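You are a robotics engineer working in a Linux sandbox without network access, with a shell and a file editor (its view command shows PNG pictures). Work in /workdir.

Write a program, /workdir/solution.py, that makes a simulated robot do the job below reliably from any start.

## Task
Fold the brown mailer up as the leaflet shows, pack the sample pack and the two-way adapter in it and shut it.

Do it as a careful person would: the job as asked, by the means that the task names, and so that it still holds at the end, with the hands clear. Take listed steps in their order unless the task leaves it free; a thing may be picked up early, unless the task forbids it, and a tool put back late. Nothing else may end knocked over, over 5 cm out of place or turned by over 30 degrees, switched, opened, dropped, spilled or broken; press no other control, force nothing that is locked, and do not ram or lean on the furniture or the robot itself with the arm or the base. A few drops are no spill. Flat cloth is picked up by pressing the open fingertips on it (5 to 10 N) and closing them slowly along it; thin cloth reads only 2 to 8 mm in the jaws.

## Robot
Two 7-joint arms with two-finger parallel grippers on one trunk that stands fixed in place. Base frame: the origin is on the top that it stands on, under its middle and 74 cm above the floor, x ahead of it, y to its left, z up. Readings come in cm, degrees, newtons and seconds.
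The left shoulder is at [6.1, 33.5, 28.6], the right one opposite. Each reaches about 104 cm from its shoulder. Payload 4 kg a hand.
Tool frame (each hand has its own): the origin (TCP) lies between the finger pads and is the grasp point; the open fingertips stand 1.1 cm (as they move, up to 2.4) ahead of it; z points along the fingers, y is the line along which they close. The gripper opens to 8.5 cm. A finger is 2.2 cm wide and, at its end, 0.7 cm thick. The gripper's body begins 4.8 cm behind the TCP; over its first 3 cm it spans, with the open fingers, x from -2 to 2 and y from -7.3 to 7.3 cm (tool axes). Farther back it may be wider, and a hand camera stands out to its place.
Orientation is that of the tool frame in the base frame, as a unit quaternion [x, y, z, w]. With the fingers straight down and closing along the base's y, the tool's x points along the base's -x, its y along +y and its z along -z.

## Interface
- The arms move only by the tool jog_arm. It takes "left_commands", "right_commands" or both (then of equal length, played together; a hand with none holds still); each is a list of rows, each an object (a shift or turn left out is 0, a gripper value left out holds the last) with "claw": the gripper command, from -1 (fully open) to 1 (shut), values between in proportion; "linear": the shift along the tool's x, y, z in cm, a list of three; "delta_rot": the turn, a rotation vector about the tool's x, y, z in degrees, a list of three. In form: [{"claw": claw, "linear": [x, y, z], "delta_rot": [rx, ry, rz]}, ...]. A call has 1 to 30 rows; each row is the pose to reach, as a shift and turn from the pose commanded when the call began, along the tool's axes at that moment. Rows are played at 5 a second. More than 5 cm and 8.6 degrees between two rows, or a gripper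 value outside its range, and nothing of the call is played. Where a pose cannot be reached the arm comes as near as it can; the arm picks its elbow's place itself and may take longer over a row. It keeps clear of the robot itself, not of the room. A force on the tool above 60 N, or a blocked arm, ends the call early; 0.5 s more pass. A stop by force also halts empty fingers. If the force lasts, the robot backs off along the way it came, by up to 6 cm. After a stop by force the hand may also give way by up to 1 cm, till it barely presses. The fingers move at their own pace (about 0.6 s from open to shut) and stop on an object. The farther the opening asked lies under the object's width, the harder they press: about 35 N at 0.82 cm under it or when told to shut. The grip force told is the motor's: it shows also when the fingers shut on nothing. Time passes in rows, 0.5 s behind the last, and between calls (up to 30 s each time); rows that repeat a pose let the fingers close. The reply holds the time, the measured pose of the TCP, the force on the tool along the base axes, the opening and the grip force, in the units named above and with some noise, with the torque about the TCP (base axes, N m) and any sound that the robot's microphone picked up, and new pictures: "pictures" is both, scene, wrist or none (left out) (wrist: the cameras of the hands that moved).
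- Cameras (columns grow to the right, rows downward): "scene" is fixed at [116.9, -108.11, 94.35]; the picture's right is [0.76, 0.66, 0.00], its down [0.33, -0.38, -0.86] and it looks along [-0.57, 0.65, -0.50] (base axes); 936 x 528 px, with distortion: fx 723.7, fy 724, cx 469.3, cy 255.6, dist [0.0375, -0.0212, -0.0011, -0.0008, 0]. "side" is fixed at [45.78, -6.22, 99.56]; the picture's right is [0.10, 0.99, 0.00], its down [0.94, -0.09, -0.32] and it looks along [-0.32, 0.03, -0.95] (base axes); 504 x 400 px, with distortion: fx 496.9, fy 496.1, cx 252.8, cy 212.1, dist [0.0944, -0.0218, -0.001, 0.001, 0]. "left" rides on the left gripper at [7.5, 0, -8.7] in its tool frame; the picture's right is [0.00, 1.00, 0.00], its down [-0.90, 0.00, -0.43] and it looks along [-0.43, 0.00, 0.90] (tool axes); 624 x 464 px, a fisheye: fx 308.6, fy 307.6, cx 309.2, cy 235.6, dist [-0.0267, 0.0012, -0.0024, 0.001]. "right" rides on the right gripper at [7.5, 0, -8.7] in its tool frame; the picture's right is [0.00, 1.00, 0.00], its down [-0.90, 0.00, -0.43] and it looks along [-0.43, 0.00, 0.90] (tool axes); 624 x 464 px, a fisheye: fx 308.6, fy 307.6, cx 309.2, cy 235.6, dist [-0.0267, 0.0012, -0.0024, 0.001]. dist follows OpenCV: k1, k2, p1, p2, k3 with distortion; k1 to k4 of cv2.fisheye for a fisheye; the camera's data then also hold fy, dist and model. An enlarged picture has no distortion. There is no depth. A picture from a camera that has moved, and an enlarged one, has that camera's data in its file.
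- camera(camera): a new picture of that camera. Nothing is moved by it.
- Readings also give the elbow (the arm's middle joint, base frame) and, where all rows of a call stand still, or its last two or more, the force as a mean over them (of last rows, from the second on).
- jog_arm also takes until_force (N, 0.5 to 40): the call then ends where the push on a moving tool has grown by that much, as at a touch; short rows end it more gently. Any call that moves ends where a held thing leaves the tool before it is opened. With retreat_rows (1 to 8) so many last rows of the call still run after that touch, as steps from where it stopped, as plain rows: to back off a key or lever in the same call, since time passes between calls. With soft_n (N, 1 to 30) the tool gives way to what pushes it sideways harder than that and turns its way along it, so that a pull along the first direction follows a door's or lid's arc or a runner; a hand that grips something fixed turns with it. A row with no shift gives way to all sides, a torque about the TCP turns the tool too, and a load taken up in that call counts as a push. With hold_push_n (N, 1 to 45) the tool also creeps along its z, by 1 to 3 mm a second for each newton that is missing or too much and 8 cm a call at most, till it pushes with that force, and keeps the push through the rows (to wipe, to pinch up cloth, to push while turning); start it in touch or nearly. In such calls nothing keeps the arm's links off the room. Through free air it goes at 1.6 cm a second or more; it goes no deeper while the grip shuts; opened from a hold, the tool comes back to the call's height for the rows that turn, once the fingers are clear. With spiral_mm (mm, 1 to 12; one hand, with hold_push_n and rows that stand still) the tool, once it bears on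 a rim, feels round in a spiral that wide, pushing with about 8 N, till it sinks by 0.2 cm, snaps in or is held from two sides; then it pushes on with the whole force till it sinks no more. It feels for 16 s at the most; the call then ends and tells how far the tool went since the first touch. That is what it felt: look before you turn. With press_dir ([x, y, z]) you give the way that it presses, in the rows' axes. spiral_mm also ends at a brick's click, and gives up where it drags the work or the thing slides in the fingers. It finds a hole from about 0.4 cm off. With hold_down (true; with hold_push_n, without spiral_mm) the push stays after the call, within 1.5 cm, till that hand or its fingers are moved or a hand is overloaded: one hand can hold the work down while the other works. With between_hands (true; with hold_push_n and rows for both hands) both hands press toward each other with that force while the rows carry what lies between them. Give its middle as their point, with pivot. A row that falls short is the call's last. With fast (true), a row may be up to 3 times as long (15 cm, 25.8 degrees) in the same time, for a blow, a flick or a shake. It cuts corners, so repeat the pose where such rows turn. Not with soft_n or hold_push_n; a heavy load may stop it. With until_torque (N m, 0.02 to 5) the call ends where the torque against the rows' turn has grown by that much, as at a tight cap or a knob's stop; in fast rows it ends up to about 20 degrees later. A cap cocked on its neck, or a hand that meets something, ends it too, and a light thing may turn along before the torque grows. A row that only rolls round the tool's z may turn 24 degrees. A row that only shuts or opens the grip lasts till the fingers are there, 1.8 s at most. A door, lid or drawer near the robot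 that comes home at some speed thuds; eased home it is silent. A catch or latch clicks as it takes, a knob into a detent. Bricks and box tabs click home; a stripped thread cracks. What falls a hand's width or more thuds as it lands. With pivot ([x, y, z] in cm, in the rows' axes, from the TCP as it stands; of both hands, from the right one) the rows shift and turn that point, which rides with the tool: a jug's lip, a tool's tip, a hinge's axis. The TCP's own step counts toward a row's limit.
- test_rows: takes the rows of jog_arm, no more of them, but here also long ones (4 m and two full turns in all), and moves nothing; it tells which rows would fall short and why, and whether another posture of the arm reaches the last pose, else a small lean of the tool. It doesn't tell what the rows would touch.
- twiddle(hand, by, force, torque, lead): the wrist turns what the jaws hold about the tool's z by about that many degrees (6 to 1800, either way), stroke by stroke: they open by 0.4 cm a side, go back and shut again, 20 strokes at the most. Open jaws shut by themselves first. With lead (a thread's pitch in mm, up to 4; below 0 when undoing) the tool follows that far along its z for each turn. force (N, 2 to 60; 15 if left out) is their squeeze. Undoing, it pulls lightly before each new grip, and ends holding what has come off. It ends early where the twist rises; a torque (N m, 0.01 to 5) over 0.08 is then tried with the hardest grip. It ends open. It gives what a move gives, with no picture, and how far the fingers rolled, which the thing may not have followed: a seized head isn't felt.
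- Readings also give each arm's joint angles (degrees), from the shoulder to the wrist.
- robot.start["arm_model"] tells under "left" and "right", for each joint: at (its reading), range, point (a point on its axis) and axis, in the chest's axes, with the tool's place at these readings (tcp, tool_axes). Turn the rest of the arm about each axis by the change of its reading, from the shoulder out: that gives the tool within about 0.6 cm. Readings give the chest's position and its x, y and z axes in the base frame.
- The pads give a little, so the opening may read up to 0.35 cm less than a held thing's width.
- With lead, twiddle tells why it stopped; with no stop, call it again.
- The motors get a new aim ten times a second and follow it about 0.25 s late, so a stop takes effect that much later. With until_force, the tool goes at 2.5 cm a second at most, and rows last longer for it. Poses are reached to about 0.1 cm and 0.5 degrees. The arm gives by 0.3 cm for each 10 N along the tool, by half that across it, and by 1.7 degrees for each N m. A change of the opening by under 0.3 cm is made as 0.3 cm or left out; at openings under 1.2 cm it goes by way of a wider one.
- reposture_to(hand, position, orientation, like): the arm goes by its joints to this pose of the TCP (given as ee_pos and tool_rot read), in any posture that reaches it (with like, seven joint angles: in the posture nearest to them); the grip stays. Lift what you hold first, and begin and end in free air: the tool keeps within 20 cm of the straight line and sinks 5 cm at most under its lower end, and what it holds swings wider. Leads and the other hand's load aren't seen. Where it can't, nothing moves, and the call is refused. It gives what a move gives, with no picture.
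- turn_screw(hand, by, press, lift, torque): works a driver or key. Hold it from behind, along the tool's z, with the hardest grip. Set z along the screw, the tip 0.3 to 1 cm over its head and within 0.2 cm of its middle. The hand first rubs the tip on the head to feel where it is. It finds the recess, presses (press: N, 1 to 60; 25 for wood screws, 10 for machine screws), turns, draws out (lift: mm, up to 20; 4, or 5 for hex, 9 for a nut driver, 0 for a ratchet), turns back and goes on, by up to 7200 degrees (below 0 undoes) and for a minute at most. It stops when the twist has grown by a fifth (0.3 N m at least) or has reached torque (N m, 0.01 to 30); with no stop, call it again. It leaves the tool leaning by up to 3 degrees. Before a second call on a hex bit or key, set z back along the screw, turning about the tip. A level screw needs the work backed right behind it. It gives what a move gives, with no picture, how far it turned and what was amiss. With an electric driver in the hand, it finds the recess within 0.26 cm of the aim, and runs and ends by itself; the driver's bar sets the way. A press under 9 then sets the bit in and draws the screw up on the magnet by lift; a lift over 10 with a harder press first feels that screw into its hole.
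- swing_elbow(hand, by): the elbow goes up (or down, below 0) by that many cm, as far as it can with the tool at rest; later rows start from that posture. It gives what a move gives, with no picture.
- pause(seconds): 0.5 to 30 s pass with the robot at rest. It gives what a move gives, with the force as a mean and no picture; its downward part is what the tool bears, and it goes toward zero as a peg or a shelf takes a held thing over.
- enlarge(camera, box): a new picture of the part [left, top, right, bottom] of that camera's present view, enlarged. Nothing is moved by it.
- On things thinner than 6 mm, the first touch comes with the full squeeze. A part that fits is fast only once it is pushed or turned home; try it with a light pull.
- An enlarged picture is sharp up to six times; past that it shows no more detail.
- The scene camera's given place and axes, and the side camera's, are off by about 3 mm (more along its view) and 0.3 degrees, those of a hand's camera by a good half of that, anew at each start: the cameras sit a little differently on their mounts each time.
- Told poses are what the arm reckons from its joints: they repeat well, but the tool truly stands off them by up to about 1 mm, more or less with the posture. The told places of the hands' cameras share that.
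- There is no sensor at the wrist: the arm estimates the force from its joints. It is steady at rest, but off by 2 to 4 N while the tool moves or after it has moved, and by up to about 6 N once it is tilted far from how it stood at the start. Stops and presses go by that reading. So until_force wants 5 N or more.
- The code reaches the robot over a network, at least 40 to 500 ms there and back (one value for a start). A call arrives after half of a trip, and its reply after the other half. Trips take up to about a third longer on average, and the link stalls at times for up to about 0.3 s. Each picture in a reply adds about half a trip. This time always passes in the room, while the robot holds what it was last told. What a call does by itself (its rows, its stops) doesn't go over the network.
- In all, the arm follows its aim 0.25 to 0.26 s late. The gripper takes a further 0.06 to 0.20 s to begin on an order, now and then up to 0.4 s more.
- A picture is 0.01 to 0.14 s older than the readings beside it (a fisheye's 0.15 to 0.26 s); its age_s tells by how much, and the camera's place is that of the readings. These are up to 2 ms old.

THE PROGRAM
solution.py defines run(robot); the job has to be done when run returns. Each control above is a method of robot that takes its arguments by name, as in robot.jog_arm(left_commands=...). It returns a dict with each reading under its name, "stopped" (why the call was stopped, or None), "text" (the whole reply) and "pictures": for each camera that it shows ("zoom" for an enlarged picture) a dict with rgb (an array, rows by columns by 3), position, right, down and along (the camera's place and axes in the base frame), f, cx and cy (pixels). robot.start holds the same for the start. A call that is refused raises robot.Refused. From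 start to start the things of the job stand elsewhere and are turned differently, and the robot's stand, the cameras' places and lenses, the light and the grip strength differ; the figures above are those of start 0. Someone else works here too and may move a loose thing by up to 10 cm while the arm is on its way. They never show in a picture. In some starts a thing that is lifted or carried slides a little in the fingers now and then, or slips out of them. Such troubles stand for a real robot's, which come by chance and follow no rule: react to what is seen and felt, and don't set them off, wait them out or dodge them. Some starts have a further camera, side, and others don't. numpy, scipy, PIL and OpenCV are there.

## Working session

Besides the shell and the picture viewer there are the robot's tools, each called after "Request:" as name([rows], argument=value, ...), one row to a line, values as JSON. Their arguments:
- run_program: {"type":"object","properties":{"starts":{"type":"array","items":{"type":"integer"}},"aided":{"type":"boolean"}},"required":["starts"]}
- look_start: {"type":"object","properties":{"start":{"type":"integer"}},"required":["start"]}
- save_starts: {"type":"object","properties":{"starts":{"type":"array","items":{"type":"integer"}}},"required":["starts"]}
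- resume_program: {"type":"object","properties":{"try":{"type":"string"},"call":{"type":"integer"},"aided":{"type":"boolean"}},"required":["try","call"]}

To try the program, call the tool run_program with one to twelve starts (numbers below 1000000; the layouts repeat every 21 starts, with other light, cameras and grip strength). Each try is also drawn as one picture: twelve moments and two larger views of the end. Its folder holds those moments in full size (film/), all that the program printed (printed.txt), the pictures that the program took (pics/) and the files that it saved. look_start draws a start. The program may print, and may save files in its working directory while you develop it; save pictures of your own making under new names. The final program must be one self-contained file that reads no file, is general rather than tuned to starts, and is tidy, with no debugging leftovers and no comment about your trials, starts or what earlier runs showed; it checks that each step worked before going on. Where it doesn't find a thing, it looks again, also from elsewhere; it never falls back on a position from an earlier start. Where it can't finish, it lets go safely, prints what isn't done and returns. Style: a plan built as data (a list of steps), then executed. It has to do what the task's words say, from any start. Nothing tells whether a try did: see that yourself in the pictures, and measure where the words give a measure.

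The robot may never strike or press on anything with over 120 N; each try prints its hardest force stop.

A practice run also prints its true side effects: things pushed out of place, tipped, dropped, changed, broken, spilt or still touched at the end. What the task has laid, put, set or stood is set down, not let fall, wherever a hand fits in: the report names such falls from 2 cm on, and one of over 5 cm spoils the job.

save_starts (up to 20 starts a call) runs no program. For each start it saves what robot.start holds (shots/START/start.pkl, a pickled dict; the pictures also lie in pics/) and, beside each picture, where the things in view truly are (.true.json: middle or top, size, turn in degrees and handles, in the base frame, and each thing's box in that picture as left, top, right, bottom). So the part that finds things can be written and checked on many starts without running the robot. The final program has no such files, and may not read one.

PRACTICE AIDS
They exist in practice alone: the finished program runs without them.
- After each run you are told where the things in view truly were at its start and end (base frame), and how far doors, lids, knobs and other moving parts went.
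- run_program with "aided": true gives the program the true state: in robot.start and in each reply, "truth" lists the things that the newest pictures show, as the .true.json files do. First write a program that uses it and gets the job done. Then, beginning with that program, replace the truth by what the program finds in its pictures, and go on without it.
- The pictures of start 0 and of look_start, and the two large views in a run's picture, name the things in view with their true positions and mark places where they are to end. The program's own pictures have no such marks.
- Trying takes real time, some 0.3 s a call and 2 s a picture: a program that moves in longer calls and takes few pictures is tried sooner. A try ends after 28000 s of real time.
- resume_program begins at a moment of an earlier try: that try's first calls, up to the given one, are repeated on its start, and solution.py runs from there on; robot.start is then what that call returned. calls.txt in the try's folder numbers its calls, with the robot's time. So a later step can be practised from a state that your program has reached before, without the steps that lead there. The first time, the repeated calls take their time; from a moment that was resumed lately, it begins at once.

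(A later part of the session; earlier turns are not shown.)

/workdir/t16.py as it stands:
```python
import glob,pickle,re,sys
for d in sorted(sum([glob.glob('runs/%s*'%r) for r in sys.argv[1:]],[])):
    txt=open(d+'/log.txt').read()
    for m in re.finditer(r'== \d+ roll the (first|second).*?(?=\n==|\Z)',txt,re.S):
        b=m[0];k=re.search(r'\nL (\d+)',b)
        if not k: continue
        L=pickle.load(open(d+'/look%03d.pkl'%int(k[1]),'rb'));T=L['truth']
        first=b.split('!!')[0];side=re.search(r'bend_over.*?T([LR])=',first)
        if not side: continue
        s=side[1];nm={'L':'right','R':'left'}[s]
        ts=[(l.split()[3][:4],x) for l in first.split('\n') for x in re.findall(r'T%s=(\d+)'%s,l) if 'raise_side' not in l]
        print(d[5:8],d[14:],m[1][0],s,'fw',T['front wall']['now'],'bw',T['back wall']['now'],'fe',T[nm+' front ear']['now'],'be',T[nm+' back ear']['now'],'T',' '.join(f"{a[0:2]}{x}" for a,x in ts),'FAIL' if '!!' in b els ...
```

Request:
run_program(starts=[219,224,227,226,211,228], aided=true)

```text
start 219: the program ran to its end; ended at 848 s after 521 calls; force stops 0; side effects: none; picture: runs/057_start219/film.png
truly, at the start (base frame, cm): brown mailer middle [26.1, -1.2, 0.2], turned 113.0 degrees; sample pack middle [17.8, -30.6, 1.0], turned 97.0 degrees; brown mailer inside top [25.7, -1.4, 0.3], turned 113.0 degrees; two-way adapter middle [20.4, 25.7, 1.0], turned -62.0 degrees; brown mailer left inner wall middle [33.6, -19.1, 0.2], turned to 0.0 degrees (shut 90.0, open 0.0); brown mailer front wall middle [34.4, 2.3, 0.2], turned to 0.0 degrees (shut 90.0, open 0.0); brown mailer right front ear middle [29.8, 13.0, 0.2], turned to -0.0 degrees (shut 90.0, open 0.0); brown mailer left front ear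 middle [38.8, -8.5, 0.2], turned to -0.0 degrees (shut 90.0, open 0.0); brown mailer left wall top middle [32.3, -16.0, 0.2], turned to 0.0 degrees (shut 90.0, open 0.0); brown mailer left outer wall middle [31.0, -12.7, 0.2], turned to -0.0 degrees (shut 90.0, open 0.0); brown mailer right outer wall middle [21.3, 10.3, 0.2], turned to -0.0 degrees (shut 90.0, open 0.0); brown mailer right wall top middle [19.9, 13.5, 0.2], turned to 0.0 degrees (shut 90.0, open 0.0); brown mailer right inner wall middle [18.6, 16.7, 0.2], turned to 0.0 degrees (shut 90.0, open 0.0); brown mailer left back ear middle [22.4, -15.4, 0.2], turned to 0.0 degrees (shut 90.0, open 0.0); brown mailer back wall middle [17.8, -4.7, 0.2], turned to -0.0 degrees (shut 90.0, open 0.0); brown mailer right back ear middle [13.4, 6.0, 0.2], turned to 0.0 degrees (shut 90.0, open 0.0)
truly, at the end (base frame, cm): brown mailer middle [29.0, -0.2, 0.2], turned 90.0 degrees; sample pack middle [29.5, -3.2, 1.3], turned -178.0 degrees; brown mailer inside top [28.6, -0.2, 0.3], turned 90.0 degrees; two-way adapter middle [30.1, 3.3, 1.3], turned -1.0 degrees; brown mailer left wall top middle [29.0, -9.2, 6.4], turned to 93.9 degrees (shut 90.0, open 0.0); brown mailer right wall top middle [28.9, 8.9, 6.4], turned to 93.0 degrees (shut 90.0, open 0.0); brown mailer left outer wall middle [29.0, -9.5, 3.3], turned to 89.6 degrees (shut 90.0, open 0.0); brown mailer left lid wing middle [28.9, -8.4, 4.0], turned to 88.0 degrees (shut 90.0, open 0.0); brown mailer right outer wall middle [28.9, 9.2, 3.3], turned to 89.6 degrees (shut 90.0, open 0.0); brown mailer right lid wing middle [28.7, 8.1, 4.0], turned to 89.0 degrees (shut 90.0, open 0.0); brown mailer left front ear middle [32.3, -9.1, 3.2],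 turned to 89.5 degrees (shut 90.0, open 0.0); brown mailer right front ear middle [32.2, 8.9, 3.2], turned to 89.5 degrees (shut 90.0, open 0.0); brown mailer left inner wall middle [29.0, -8.9, 3.3], turned to 86.4 degrees (shut 90.0, open 0.0); brown mailer right inner wall middle [28.9, 8.5, 3.3], turned to 86.4 degrees (shut 90.0, open 0.0); brown mailer left back ear middle [25.8, -9.2, 3.2], turned to 89.5 degrees (shut 90.0, open 0.0); brown mailer right back ear middle [25.6, 8.8, 3.2], turned to 89.5 degrees (shut 90.0, open 0.0)
truly, parts that move: brown mailer left inner wall turns from 90 (shut) to 0 (open) degrees: 0 at the start, 0 to 110.4 on the way, 86.4 at the end; brown mailer front wall turns from 90 (shut) to 0 (open) degrees: 0 at the start, 0 to 154.8 on the way, 89.7 at the end; brown mailer right front ear turns from 90 (shut) to 0 (open) degrees: -0 at the start, -57.7 to 148.6 on the way, 89.5 at the end; brown mailer left front ear turns from 90 (shut) to 0 (open) degrees: -0 at the start, -57.7 to 148 on the way, 89.5 at the end; brown mailer left wall top turns from 90 (shut) to 0 (open) degrees: 0 at the start, 0 to 98.3 on the way, 93.9 at the end; brown mailer left outer wall turns from 90 (shut) to 0 (open) degrees: -0 at the start, -0 to 90.4 on the way, 89.6 at the end; brown mailer right outer wall turns from 90 (shut) to 0 (open) degrees: -0 at the start, -0 to 90.4 on the way, 89.6 at the end; brown mailer right wall top turns from 90 (shut) to 0 (open) degrees: 0 at the start, 0 to 98.4 on the way, 93 at the end

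start 224: the program ran to its end; ended at 859 s after 494 calls; force stops 0; side effects: none; picture: runs/057_start224/film.png
truly, at the start (base frame, cm): brown mailer middle [20.8, -4.5, 0.2], turned 120.0 degrees; sample pack middle [28.3, -33.3, 1.0], turned -31.0 degrees; brown mailer inside top [20.4, -4.7, 0.3], turned 120.0 degrees; two-way adapter middle [6.8, 22.9, 1.0], turned -138.0 degrees; brown mailer front wall middle [28.6, 0.0, 0.2], turned to 0.0 degrees (shut 90.0, open 0.0); brown mailer left inner wall middle [30.3, -21.3, 0.2], turned to 0.0 degrees (shut 90.0, open 0.0); brown mailer right front ear middle [22.8, 10.0, 0.2], turned to -0.0 degrees (shut 90.0, open 0.0); brown mailer left front ear middle [34.3, -10.2, 0.2], turned to -0.0 degrees (shut 90.0, open 0.0); brown mailer left wall top middle [28.6, -18.4, 0.2], turned to 0.0 degrees (shut 90.0, open 0.0); brown mailer left outer wall middle [26.9, -15.3, 0.2], turned to -0.0 degrees (shut 90.0, open 0.0); brown mailer right outer wall middle [14.6, 6.4, 0.2], turned to -0.0 degrees (shut 90.0, open 0.0); brown mailer left back ear middle [18.7, -19.0, 0.2], turned to 0.0 degrees (shut 90.0, open 0.0); brown mailer right wall top middle [12.9, 9.4, 0.2], turned to 0.0 degrees (shut 90.0, open 0.0); brown mailer right inner wall middle [11.2, 12.4, 0.2], turned to 0.0 degrees (shut 90.0, open 0.0); brown mailer back wall middle [12.9, -8.9, 0.2], turned to -0.0 degrees (shut 90.0, open 0.0)
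truly, at the end (base frame, cm): brown mailer middle [29.3, 0.0, 0.2], turned 90.0 degrees; sample pack middle [29.2, -3.0, 1.3], turned 1.0 degrees; brown mailer inside top [28.9, 0.0, 0.3], turned 90.0 degrees; two-way adapter middle [29.0, 3.5, 1.3], turned 179.0 degrees; brown mailer left wall top middle [29.2, -9.0, 6.4], turned to 93.9 degrees (shut 90.0, open 0.0); brown mailer right wall top middle [29.3, 9.0, 6.4], turned to 93.4 degrees (shut 90.0, open 0.0); brown mailer left outer wall middle [29.2, -9.4, 3.3], turned to 89.6 degrees (shut 90.0, open 0.0); brown mailer left lid wing middle [29.0, -8.3, 4.0], turned to 87.9 degrees (shut 90.0, open 0.0); brown mailer right outer wall middle [29.3, 9.4, 3.3], turned to 89.6 degrees (shut 90.0, open 0.0); brown mailer right lid wing middle [29.2, 8.2, 4.0], turned to 89.0 degrees (shut 90.0, open 0.0); brown mailer left front ear middle [32.5, -9.0, 3.2], turned to 89.5 degrees (shut 90.0, open 0.0); brown mailer right front ear middle [32.6, 9.0, 3.2], turned to 89.5 degrees (shut 90.0, open 0.0); brown mailer left inner wall middle [29.2, -8.7, 3.3], turned to 86.5 degrees (shut 90.0, open 0.0); brown mailer right inner wall middle [29.3, 8.6, 3.3], turned to 86.0 degrees (shut 90.0, open 0.0); brown mailer right back ear middle [26.0, 9.0, 3.2], turned to 89.5 degrees (shut 90.0, open 0.0); brown mailer left back ear middle [25.9, -9.0, 3.2], turned to 89.5 degrees (shut 90.0, open 0.0)
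truly, parts that move: brown mailer front wall turns from 90 (shut) to 0 (open) degrees: 0 at the start, 0 to 154 on the way, 89.7 at the end; brown mailer left inner wall turns from 90 (shut) to 0 (open) degrees: 0 at the start, 0 to 109.3 on the way, 86.5 at the end; brown mailer right front ear turns from 90 (shut) to 0 (open) degrees: -0 at the start, -54.9 to 148.7 on the way, 89.5 at the end; brown mailer left front ear turns from 90 (shut) to 0 (open) degrees: -0 at the start, -54.9 to 146.7 on the way, 89.5 at the end; brown mailer left wall top turns from 90 (shut) to 0 (open) degrees: 0 at the start, 0 to 98.2 on the way, 93.9 at the end; brown mailer left outer wall turns from 90 (shut) to 0 (open) degrees: -0 at the start, -0 to 90.4 on the way, 89.6 at the end; brown mailer right outer wall turns from 90 (shut) to 0 (open) degrees: -0 at the start, -0 to 90.4 on the way, 89.6 at the end; brown mailer left back ear turns from 90 (shut) to 0 (open) degrees: 0 at the start, 0 to 146.1 on the way, 89.5 at the end

start 227: the program ran to its end; ended at 498 s after 425 calls; force stops 1, the hardest at 69 N; side effects: none; picture: runs/057_start227/film.png
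truly, at the start (base frame, cm): brown mailer middle [18.4, -5.1, 0.2], turned 123.0 degrees; sample pack middle [26.8, -31.6, 1.0], turned -20.0 degrees; brown mailer inside top [18.0, -5.4, 0.3], turned 123.0 degrees; two-way adapter middle [26.2, 23.5, 1.0], turned -91.0 degrees; brown mailer left front ear middle [32.1, -10.1, 0.2], turned to -0.0 degrees (shut 90.0, open 0.0); brown mailer front wall middle [26.0, -0.3, 0.2], turned to 0.0 degrees (shut 90.0, open 0.0); brown mailer left inner wall middle [28.8, -21.5, 0.2], turned to 0.0 degrees (shut 90.0, open 0.0); brown mailer left wall top middle [27.0, -18.6, 0.2], turned to 0.0 degrees (shut 90.0, open 0.0); brown mailer right front ear middle [19.6, 9.4, 0.2], turned to -0.0 degrees (shut 90.0, open 0.0); brown mailer left outer wall middle [25.1, -15.7, 0.2], turned to -0.0 degrees (shut 90.0, open 0.0); brown mailer left back ear middle [17.1, -19.7, 0.2], turned to 0.0 degrees (shut 90.0, open 0.0); brown mailer right outer wall middle [11.6, 5.4, 0.2], turned to -0.0 degrees (shut 90.0, open 0.0)
truly, at the end (base frame, cm): brown mailer middle [35.0, -2.0, 0.2], turned 93.0 degrees; sample pack middle [31.9, -37.9, 1.0], turned 0.0 degrees; brown mailer inside top [34.6, -2.0, 0.3], turned 93.0 degrees; two-way adapter middle [31.8, 26.1, 1.0], turned -94.0 degrees; brown mailer left lid wing middle [29.6, -12.8, 12.3], turned to 0.2 degrees (shut 90.0, open 0.0); brown mailer right lid wing middle [28.5, 8.2, 12.3], turned to 0.0 degrees (shut 90.0, open 0.0); brown mailer right wall top middle [34.6, 7.0, 6.4], turned to 94.0 degrees (shut 90.0, open 0.0); brown mailer left wall top middle [35.5, -11.0, 6.5], turned to 82.8 degrees (shut 90.0, open 0.0); brown mailer right outer wall middle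 [34.6, 7.4, 3.3], turned to 89.6 degrees (shut 90.0, open 0.0); brown mailer right front ear middle [37.9, 7.2, 3.2], turned to 89.5 degrees (shut 90.0, open 0.0); brown mailer left outer wall middle [35.5, -11.3, 3.3], turned to 89.6 degrees (shut 90.0, open 0.0); brown mailer right inner wall middle [34.6, 6.6, 3.3], turned to 85.3 degrees (shut 90.0, open 0.0); brown mailer left inner wall middle [35.5, -10.6, 3.4], turned to 96.5 degrees (shut 90.0, open 0.0); brown mailer left front ear middle [38.8, -10.8, 3.2], turned to 89.5 degrees (shut 90.0, open 0.0); brown mailer left back ear middle [32.2, -11.1, 3.2], turned to 89.5 degrees (shut 90.0, open 0.0); brown mailer right back ear middle [31.3, 6.9, 3.2], turned to 89.5 degrees (shut 90.0, open 0.0)
truly, parts that move: brown mailer left front ear turns from 90 (shut) to 0 (open) degrees: -0 at the start, -45.4 to 148.4 on the way, 89.5 at the end; brown mailer front wall turns from 90 (shut) to 0 (open) degrees: 0 at the start, 0 to 151.4 on the way, 89.4 at the end; brown mailer left inner wall turns from 90 (shut) to 0 (open) degrees: 0 at the start, 0 to 112.7 on the way, 96.5 at the end; brown mailer left wall top turns from 90 (shut) to 0 (open) degrees: 0 at the start, 0 to 98.2 on the way, 82.8 at the end; brown mailer right front ear turns from 90 (shut) to 0 (open) degrees: -0 at the start, -45.4 to 146 on the way, 89.5 at the end; brown mailer left outer wall turns from 90 (shut) to 0 (open) degrees: -0 at the start, -0 to 90.5 on the way, 89.6 at the end; brown mailer left back ear turns from 90 (shut) to 0 (open) degrees: 0 at the start, 0 to 147.3 on the way, 89.5 at the end; brown mailer right outer wall turns from 90 (shut) to 0 (open) degrees: -0 at the start, -0 to 91.2 on the way, 89.6 at the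 end
Trouble with 'lay the adapter within reach': the adapter has moved.
Trouble with 'roll the second side wall in': stopped in row 4 (left hand): the force on the tool passed its limit at 69 N (the readings are from after the stop); the commanded pose is now the measured one.
Trouble with 'roll the second side wall in': the tabs are not in their slots.
Trouble with 'roll the second side wall in': the tabs are not in their slots.
Trouble with 'roll the second side wall in': the tabs are not in their slots.

start 226: the program ran to its end; ended at 643 s after 491 calls; force stops 0; side effects: none; picture: runs/057_start226/film.png
truly, at the start (base frame, cm): brown mailer middle [17.5, -1.7, 0.2], turned 128.0 degrees; sample pack middle [18.4, -30.3, 1.0], turned 105.0 degrees; brown mailer inside top [17.2, -1.9, 0.3], turned 128.0 degrees; two-way adapter middle [24.1, 29.3, 1.0], turned -161.0 degrees; brown mailer front wall middle [24.6, 3.9, 0.2], turned to 0.0 degrees (shut 90.0, open 0.0); brown mailer left front ear middle [31.7, -5.3, 0.2], turned to -0.0 degrees (shut 90.0, open 0.0); brown mailer right front ear middle [17.3, 12.9, 0.2], turned to -0.0 degrees (shut 90.0, open 0.0); brown mailer left inner wall middle [29.6, -16.9, 0.2], turned to 0.0 degrees (shut 90.0, open 0.0); brown mailer left wall top middle [27.5, -14.2, 0.2], turned to 0.0 degrees (shut 90.0, open 0.0); brown mailer left outer wall middle [25.3, -11.5, 0.2], turned to -0.0 degrees (shut 90.0, open 0.0); brown mailer right outer wall middle [9.7, 8.1, 0.2], turned to -0.0 degrees (shut 90.0, open 0.0); brown mailer right wall top middle [7.6, 10.8, 0.2], turned to 0.0 degrees (shut 90.0, open 0.0); brown mailer left back ear middle [17.8, -16.3, 0.2], turned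 to 0.0 degrees (shut 90.0, open 0.0)
truly, at the end (base frame, cm): brown mailer middle [29.1, -0.1, 0.2], turned 90.0 degrees; sample pack middle [29.7, -3.2, 1.3], turned -179.0 degrees; brown mailer inside top [28.7, -0.1, 0.3], turned 90.0 degrees; two-way adapter middle [29.0, 3.5, 1.3], turned 178.0 degrees; brown mailer right wall top middle [29.1, 8.9, 6.4], turned to 92.9 degrees (shut 90.0, open 0.0); brown mailer left wall top middle [29.2, -9.1, 6.4], turned to 93.7 degrees (shut 90.0, open 0.0); brown mailer right lid wing middle [29.0, 8.1, 4.1], turned to 89.0 degrees (shut 90.0, open 0.0); brown mailer right outer wall middle [29.1, 9.2, 3.3], turned to 89.6 degrees (shut 90.0, open 0.0); brown mailer left lid wing middle [29.0, -8.4, 4.1], turned to 87.9 degrees (shut 90.0, open 0.0); brown mailer left outer wall middle [29.2, -9.5, 3.3], turned to 89.6 degrees (shut 90.0, open 0.0); brown mailer right front ear middle [32.4, 8.9, 3.2], turned to 89.5 degrees (shut 90.0, open 0.0); brown mailer right inner wall middle [29.1, 8.5, 3.3], turned to 86.4 degrees (shut 90.0, open 0.0); brown mailer left front ear middle [32.4, -9.1, 3.2], turned to 89.5 degrees (shut 90.0, open 0.0); brown mailer left inner wall middle [29.2, -8.8, 3.3], turned to 86.7 degrees (shut 90.0, open 0.0); brown mailer right back ear middle [25.8, 8.9, 3.2], turned to 89.5 degrees (shut 90.0, open 0.0); brown mailer left back ear middle [25.9, -9.1, 3.2], turned to 89.5 degrees (shut 90.0, open 0.0)
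truly, parts that move: brown mailer front wall turns from 90 (shut) to 0 (open) degrees: 0 at the start, 0 to 152.8 on the way, 89.8 at the end; brown mailer left front ear turns from 90 (shut) to 0 (open) degrees: -0 at the start, -50.7 to 146 on the way, 89.5 at the end; brown mailer right front ear turns from 90 (shut) to 0 (open) degrees: -0 at the start, -50.7 to 150.2 on the way, 89.5 at the end; brown mailer left inner wall turns from 90 (shut) to 0 (open) degrees: 0 at the start, 0 to 112.9 on the way, 86.7 at the end; brown mailer left wall top turns from 90 (shut) to 0 (open) degrees: 0 at the start, 0 to 98.2 on the way, 93.7 at the end; brown mailer left outer wall turns from 90 (shut) to 0 (open) degrees: -0 at the start, -0 to 90.4 on the way, 89.6 at the end; brown mailer right outer wall turns from 90 (shut) to 0 (open) degrees: -0 at the start, -0 to 90.4 on the way, 89.6 at the end; brown mailer right wall top turns from 90 (shut) to 0 (open) degrees: 0 at the start, 0 to 98.5 on the way, 92.9 at the end

start 211: the program ran to its end; ended at 678 s after 513 calls; force stops 0; side effects: none; picture: runs/057_start211/film.png
truly, at the start (base frame, cm): brown mailer middle [23.4, 5.0, 0.2], turned 103.0 degrees; sample pack middle [2.4, -20.2, 1.0], turned -86.0 degrees; brown mailer inside top [23.0, 4.9, 0.3], turned 103.0 degrees; two-way adapter middle [16.7, 35.3, 1.0], turned 62.0 degrees; brown mailer left front ear middle [34.8, -4.3, 0.2], turned to -0.0 degrees (shut 90.0, open 0.0); brown mailer left outer wall middle [26.3, -7.2, 0.2], turned to -0.0 degrees (shut 90.0, open 0.0); brown mailer left wall top middle [27.1, -10.6, 0.2], turned to 0.0 degrees (shut 90.0, open 0.0); brown mailer front wall middle [32.2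, 7.0, 0.2], turned to 0.0 degrees (shut 90.0, open 0.0); brown mailer left inner wall middle [27.9, -13.9, 0.2], turned to 0.0 degrees (shut 90.0, open 0.0); brown mailer left back ear middle [17.4, -8.4, 0.2], turned to 0.0 degrees (shut 90.0, open 0.0); brown mailer back wall middle [14.6, 2.9, 0.2], turned to -0.0 degrees (shut 90.0, open 0.0); brown mailer right front ear middle [29.5, 18.3, 0.2], turned to -0.0 degrees (shut 90.0, open 0.0); brown mailer right outer wall middle [20.6, 17.1, 0.2], turned to -0.0 degrees (shut 90.0, open 0.0); brown mailer right inner wall middle [19.0, 23.8, 0.2], turned to 0.0 degrees (shut 90.0, open 0.0); brown mailer right wall top middle [19.8, 20.5, 0.2], turned to 0.0 degrees (shut 90.0, open 0.0); brown mailer left lid wing middle [8.3, -9.4, 0.2], turned to 0.0 degrees (shut 90.0, open 0.0)
truly, at the end (base frame, cm): brown mailer middle [28.8, -0.3, 0.2], turned 91.0 degrees; sample pack middle [29.4, -3.5, 1.3], turned 2.0 degrees; brown mailer inside top [28.4, -0.3, 0.3], turned 91.0 degrees; two-way adapter middle [30.1, 3.4, 1.3], turned 0.0 degrees; brown mailer left wall top middle [29.0, -9.3, 6.4], turned to 93.8 degrees (shut 90.0, open 0.0); brown mailer right wall top middle [28.6, 8.7, 6.4], turned to 93.2 degrees (shut 90.0, open 0.0); brown mailer left lid wing middle [28.9, -8.6, 4.1], turned to 88.1 degrees (shut 90.0, open 0.0); brown mailer left outer wall middle [29.0, -9.6, 3.3], turned to 89.6 degrees (shut 90.0, open 0.0); brown mailer right lid wing middle [28.5, 8.0, 4.1], turned to 89.0 degrees (shut 90.0, open 0.0); brown mailer right outer wall middle [28.6, 9.1, 3.3], turned to 89.6 degrees (shut 90.0, open 0.0); brown mailer left front ear middle [32.3, -9.2, 3.2], turned to 89.5 degrees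 (shut 90.0, open 0.0); brown mailer right front ear middle [31.9, 8.8, 3.2], turned to 89.5 degrees (shut 90.0, open 0.0); brown mailer left inner wall middle [29.0, -9.0, 3.3], turned to 86.4 degrees (shut 90.0, open 0.0); brown mailer right inner wall middle [28.6, 8.4, 3.3], turned to 86.1 degrees (shut 90.0, open 0.0); brown mailer left back ear middle [25.7, -9.4, 3.2], turned to 89.5 degrees (shut 90.0, open 0.0); brown mailer right back ear middle [25.3, 8.7, 3.2], turned to 89.5 degrees (shut 90.0, open 0.0)
truly, parts that move: brown mailer left front ear turns from 90 (shut) to 0 (open) degrees: -0 at the start, -58.6 to 149.5 on the way, 89.5 at the end; brown mailer left outer wall turns from 90 (shut) to 0 (open) degrees: -0 at the start, -0 to 90.4 on the way, 89.6 at the end; brown mailer left wall top turns from 90 (shut) to 0 (open) degrees: 0 at the start, 0 to 98.2 on the way, 93.8 at the end; brown mailer front wall turns from 90 (shut) to 0 (open) degrees: 0 at the start, 0 to 155.1 on the way, 89.7 at the end; brown mailer left inner wall turns from 90 (shut) to 0 (open) degrees: 0 at the start, 0 to 111.2 on the way, 86.4 at the end; brown mailer left back ear turns from 90 (shut) to 0 (open) degrees: 0 at the start, 0 to 146.4 on the way, 89.5 at the end; brown mailer back wall turns from 90 (shut) to 0 (open) degrees: -0 at the start, -0 to 91.3 on the way, 89.6 at the end; brown mailer right front ear turns from 90 (shut) to 0 (open) degrees: -0 at the start, -58.6 to 147.1 on the way, 89.5 at the end
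Trouble with 'pack the adapter': the adapter has moved.

start 228: the program ran to its end; ended at 776 s after 453 calls; force stops 0; side effects: mailer flap is still touched; picture: runs/057_start228/film.png
truly, at the start (base frame, cm): brown mailer middle [13.9, 12.7, 0.2], turned 106.0 degrees; sample pack middle [9.3, -15.4, 1.0], turned 31.0 degrees; brown mailer inside top [13.6, 12.6, 0.3], turned 106.0 degrees; two-way adapter middle [-0.8, 46.9, 1.0], turned -67.0 degrees; brown mailer left front ear middle [25.7, 3.9, 0.2], turned to -0.0 degrees (shut 90.0, open 0.0); brown mailer front wall middle [22.6, 15.1, 0.2], turned to 0.0 degrees (shut 90.0, open 0.0); brown mailer left outer wall middle [17.3, 0.6, 0.2], turned to -0.0 degrees (shut 90.0, open 0.0); brown mailer left wall top middle [18.2, -2.7, 0.2], turned to 0.0 degrees (shut 90.0, open 0.0); brown mailer left inner wall middle [19.2, -6.0, 0.2], turned to 0.0 degrees (shut 90.0, open 0.0); brown mailer right front ear middle [19.4, 26.3, 0.2], turned to -0.0 degrees (shut 90.0, open 0.0); brown mailer left back ear middle [8.5, -0.9, 0.2], turned to 0.0 degrees (shut 90.0, open 0.0); brown mailer back wall middle [5.2, 10.2, 0.2], turned to -0.0 degrees (shut 90.0, open 0.0); brown mailer right outer wall middle [10.6, 24.7, 0.2], turned to -0.0 degrees (shut 90.0, open 0.0); brown mailer right wall top middle [9.6, 28.1, 0.2], turned to 0.0 degrees (shut 90.0, open 0.0)
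truly, at the end (base frame, cm): brown mailer middle [30.5, 0.9, 1.9], turned 84.0 degrees; sample pack middle [20.2, -33.8, 1.0], turned 0.0 degrees; brown mailer inside top [30.1, 0.9, 1.9], turned 84.0 degrees; two-way adapter middle [15.3, 48.0, 1.0], turned 179.0 degrees; brown mailer left wall top middle [27.6, -12.4, 6.8], turned to 31.1 degrees (shut 90.0, open 0.0); brown mailer left inner wall middle [27.4, -9.6, 8.5], turned to 71.5 degrees (shut 90.0, open 0.0); brown mailer right front ear middle [34.1, 10.3, 6.3], turned to 74.1 degrees (shut 90.0, open 0.0); brown mailer left front ear middle [32.1, -8.6, 6.2], turned to 83.7 degrees (shut 90.0, open 0.0); brown mailer left outer wall middle [28.6, -10.4, 4.2], turned to 49.8 degrees (shut 90.0, open 0.0); brown mailer right wall top middle [32.1, 16.8, 1.9], turned to 0.2 degrees (shut 90.0, open 0.0); brown mailer right inner wall middle [32.4, 20.2, 2.0], turned to 0.0 degrees (shut 90.0, open 0.0); brown mailer right outer wall middle [31.7, 13.3, 1.9], turned to -0.2 degrees (shut 90.0, open 0.0); brown mailer right back ear middle [24.0, 10.8, 3.8], turned to 84.5 degrees (shut 90.0, open 0.0); brown mailer left back ear middle [22.2, -7.6, 3.7], turned to 84.2 degrees (shut 90.0, open 0.0); brown mailer right lid wing middle [14.8, 13.0, 4.8], turned to -0.7 degrees (shut 90.0, open 0.0); brown mailer front wall middle [35.6, 0.3, 6.7], turned to 81.8 degrees (shut 90.0, open 0.0)
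truly, parts that move: brown mailer left front ear turns from 90 (shut) to 0 (open) degrees: -0 at the start, -43.5 to 145 on the way, 83.7 at the end; brown mailer front wall turns from 90 (shut) to 0 (open) degrees: 0 at the start, 0 to 150.8 on the way, 81.8 at the end; brown mailer left outer wall turns from 90 (shut) to 0 (open) degrees: -0 at the start, -0 to 92.5 on the way, 49.8 at the end; brown mailer left wall top turns from 90 (shut) to 0 (open) degrees: 0 at the start, 0 to 62.7 on the way, 31.1 at the end; brown mailer left inner wall turns from 90 (shut) to 0 (open) degrees: 0 at the start, 0 to 123 on the way, 71.5 at the end; brown mailer right front ear turns from 90 (shut) to 0 (open) degrees: -0 at the start, -43.5 to 147.7 on the way, 74.1 at the end; brown mailer left back ear turns from 90 (shut) to 0 (open) degrees: 0 at the start, 0 to 145.9 on the way, 84.2 at the end; brown mailer back wall turns from 90 (shut) to 0 (open) degrees: -0 at the start, -0 to 84.5 on the way, 41.6 at the end
Trouble with 'roll the first side wall in': the side flap is not between the fingers.
Trouble with 'roll the first side wall in': the side wall has sprung open.
Trouble with 'roll the first side wall in': the side flap is not between the fingers.
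Trouble with 'roll the first side wall in': the mailer does not look as it should.
```

```bash
cd /workdir; python3 t16.py 057; python3 sm.py 57.227 s 16 18 | cut -c1-175 | grep -A70 'seat_tabs' | head -100
```

```text
057 211 f R fw 88.6 bw 88.0 fe 84.7 be 84.4 T be69 be74 sq94 sq88 sq98 sq87 sq76 sq70 se76 se81 pr95 
057 211 s L fw 88.1 bw 88.8 fe 84.6 be 83.9 T be70 be74 sq95 sq93 sq98 sq90 sq78 sq69 se76 se80 pr95 
057 219 f R fw 88.1 bw 87.0 fe 85.6 be 85.0 T be68 be73 sq95 sq92 sq98 sq84 sq75 sq72 sq70 sq72 se80 se86 se94 
057 219 s L fw 88.2 bw 88.4 fe 85.7 be 84.7 T be68 be71 sq93 sq98 sq84 sq73 sq69 sq66 sq68 se70 se81 se87 pr95 
057 224 f R fw 88.9 bw 89.0 fe 84.5 be 84.9 T be68 be72 sq95 sq90 sq98 sq91 sq81 sq72 se81 pr95 
057 224 s L fw 88.1 bw 89.5 fe 85.3 be 84.4 T be69 be73 sq95 sq98 sq91 sq79 sq70 se81 pr95 
057 226 f R fw 87.6 bw 87.3 fe 83.9 be 84.1 T be70 be74 sq94 sq98 sq83 sq71 sq68 se77 se81 se83 pr95 
057 226 s L fw 88.0 bw 88.4 fe 86.4 be 83.9 T be69 be73 sq94 sq98 sq82 sq70 sq67 sq70 se74 se81 se84 pr95 
057 227 f R fw 86.4 bw 89.0 fe 84.9 be 84.8 T be69 be72 sq94 sq97 sq86 sq74 sq70 sq67 sq69 se82 se85 pr95 
057 228 f R fw 73.3 bw 82.7 fe 83.2 be 84.6 T be60 be63 sq50 sq41 sq35 sq30 sq33 sq35 sq38 sq40 sq44 FAIL
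. #291 t345 seat_tabs<roll_side RF(-1,-4,36)w0.9 
. #292 t346 seat_tabs<roll_side RF(-2,-5,43)w0.9 
. #293 t347 seat_tabs<roll_side RF(-2,-6,48)w1.0 TR=82 IR=99 heard: click, click
. #294 t348 seat_tabs<roll_side RF(-3,-6,51)w1.0 
. #295 t349 seat_tabs<roll_side RF(-3,-6,50)w1.0 TR=85 IR=96
. #296 t350 seat_tabs<roll_side RF(6,-1,8)w1.0 beL=91
. #301 t358 press<seat_tabs TR=95 IR=85
. #302 t358 rise<seat_tabs b@[35.1,-2.0,0.2] 92/0
L 50 #309 side_state<roll_side s0.91 err -0.04,0.19,0.7
== 17 change hands [[22, 54, -12], [26, 13, 3]] #309 t362
L 51 #312 take_wall s0.91 err -0.04,0.18,0.7
. #316 t371 let_go<take_wall beL=84 b@[35.0,-1.8,0.2] 93/0
== 18 roll the second side wall in [[37, 16, 11], [22, 38, -14]] #318 t376
L 52 #324 side_state<roll_side s0.94 err -0.05,0.11,0.0
L 53 #327 s0.92 err -0.05,0.10,0.0
A feL 86.0 true 83.3
. #328 t382 raise_side<roll_side LF(1,-1,36)w0.0 t@[31.9,25.6,1.4] -96/14
. #329 t384 raise_side<roll_side b@[35.1,-1.8,1.1] 93/6
* #330 t385 raise_side<roll_side t@[31.8,26.1,1.0] -94/0 stopped in row 4 (left hand): the force on the tool passed its limit at 69 N (the readings are from after the stop); t
!! Trouble with 'roll the second side wall in': stopped in row 4 (left hand): the force on the tool passed its limit at 69 N (the readings are from after the stop); the comman
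L 54 #337 side_state<roll_side s0.60 err -0.20,0.23,-0.4
L 55 #340 s0.59 err -0.19,0.06,-0.4
A feL 86.0 true 83.3
. #341 t397 raise_side<roll_side LF(4,-2,34)w0.0 t@[31.8,25.9,1.3] -94/13
. #342 t402 raise_side<roll_side LF(-2,4,11)w0.0 feL=89 beL=89 OL=85 TL=4 IL=3 TR=89 IR=90 b@[35.1,-2.2,0.2] 93/0 t@[31.8,26.1,1.0] -94/0
. #343 t405 bend_over<roll_side LF(-3,42,17)w0.0 feL=119 beL=119 OL=91 TL=63 b@[35.1,-4.0,0.2] 93/0
. #344 t408 bend_over<roll_side feL=90 beL=90 TL=99 IL=9 b@[35.0,-2.0,0.8] 93/4
. #345 t410 squeeze_side<roll_side LF(-1,-3,6)w6.2 IL=38
. #346 t411 squeeze_side<roll_side OL=89 IL=61
. #347 t413 squeeze_side<roll_side LF(-1,-3,6)w4.1 b@[35.1,-1.8,0.9] 93/5
. #348 t414 squeeze_side<roll_side LF(-1,-4,6)w3.7 TL=94 IL=67
. #349 t415 squeeze_side<roll_side LF(-1,-7,6)w2.0 TL=72 IL=101 IR=92
. #350 t417 squeeze_side<roll_side TL=79 LEFT
. #352 t419 squeeze_side<roll_side TL=81 b@[35.0,-1.6,1.0] 93/5 heard: click, click
. #354 t421 squeeze_side<roll_side LF(0,-7,-2)w1.1 b@[35.1,-1.6,0.9] 93/3
. #355 t422 squeeze_side<roll_side LF(0,-6,-1)w1.1 
. #356 t424 seat_tabs<roll_side LF(-2,-5,3)w1.0 IL=99 b@[35.1,-1.7,0.5] 93/2
. #357 t424 seat_tabs<roll_side LF(-2,-5,3)w1.0 
. #358 t426 seat_tabs<roll_side TL=83 IL=97 b@[35.0,-1.8,0.8] 93/4
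. #361 t431 seat_tabs<roll_side LF(-0,-0,8)w0.0 b@[35.1,-1.9,0.5] 93/2
. #362 t433 press<seat_tabs TL=94 IL=87 TR=86 IR=94 b@[35.1,-2.1,0.2] 93/0
. #363 t434 rise<seat_tabs b@[35.1,-2.1,0.5] 93/2
. #364 t436 clear<seat_tabs fw=89 TR=88 b@[35.0,-1.8,0.9] 93/5
L 56 #370 side_state<roll_side s0.74 err -0.24,-0.51,1.4 fw-4
!! Trouble with 'roll the second side wall in': the tabs are not in their slots.
L 57 #377 side_state<roll_side s0.74 err -0.24,-0.58,1.3 fw-5
. #380 t447 pinch<pinch_wall b@[35.0,-2.0,0.9] 93/4
. #381 t449 seat_tabs<roll_side LF(-3,4,4)w1.0 b@[35.0,-2.1,0.4] 93/2
. #382 t449 seat_tabs<roll_side LF(-2,5,5)w1.0 
. #383 t452 seat_tabs<roll_side b@[35.0,-2.0,0.7] 93/4
. #384 t453 seat_tabs<roll_side b@[35.0,-1.7,0.9] 93/5
. #386 t456 seat_tabs<roll_side b@[35.0,-1.8,0.7] 93/4
. #387 t458 press<seat_tabs TR=84 IR=96 b@[35.1,-1.9,0.2] 93/0
. #388 t458 rise<seat_tabs b@[35.1,-1.9,0.5] 93/2
. #389 t461 clear<seat_tabs b@[35.0,-1.8,0.9] 93/5
L 58 #395 side_state<roll_side s0.78 err -0.24,-0.55,1.4 fw-5
!! Trouble with 'roll the second side wall in': the tabs are not in their slots.
L 59 #402 side_state<roll_side s0.74 err -0.24,-0.58,1.3 fw-5
. #405 t472 pinch<pinch_wall b@[35.0,-2.0,0.9] 93/4
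. #406 t473 seat_tabs<roll_side LF(-2,5,3)w1.0 b@[35.0,-2.1,0.5] 93/2
. #407 t474 seat_tabs<roll_side LF(-3,4,4)w1.0 
. #408 t476 seat_tabs<roll_side b@[35.0,-1.9,0.8] 93/4
. #409 t478 seat_tabs<roll_side b@[35.0,-1.7,0.9] 93/5
. #411 t480 seat_tabs<roll_side b@[35.0,-1.8,0.7] 93/3
. #412 t482 press<seat_tabs TR=81 IR=98 b@[35.1,-1.9,0.2] 93/0
. #413 t483 rise<seat_tabs b@[35.0,-1.9,0.4] 93/2
. #414 t486 clear<seat_tabs TR=83 b@[35.0,-1.8,0.9] 93/5
L 60 #420 side_state<roll_side s0.76 err -0.24,-0.53,1.4 fw-5
!! Trouble with 'roll the second side wall in': the tabs are not in their slots.
. #422 t492 let_go<back_off b@[35.0,-2.0,0.2] 93/0
FAILED roll the second side wall in
END 
```

```bash
cd /workdir && ls && wc -l src/*
```

```text
build.py
cam.py
cands.pkl
cs.py
e1.py
e2.py
e3.py
e4.py
e5.py
e6.py
ed.py
edge.py
edges.pkl
geo.py
lay.py
lib0.py
lib1.py
lib2.py
lv.py
m.py
mont.py
pics
runs
shots
sm.py
solution.py
src
src_039
src_044
src_046
src_049
src_053
src_056
src_057
st.py
st_037.py
start0
t1.py
t10.py
t11.py
t12.py
t13.py
t14.py
t15.py
t16.py
t17.py
t2.py
t3.py
t4.py
t5.py
t6.py
t7.py
t8.py
t9.py
top.py
tr.py
x1.py
x2.py
x3.py
x4.py
x5.py
xb.py
   89 src/a_head.py
  396 src/b_vis.py
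  234 src/c_mot.py
  187 src/d_job.py
  570 src/e_fold.py
  359 src/f_pack.py
  124 src/g_shut.py
   74 src/h_plan.py
   90 src/z_dbg.py
 2123 total
```

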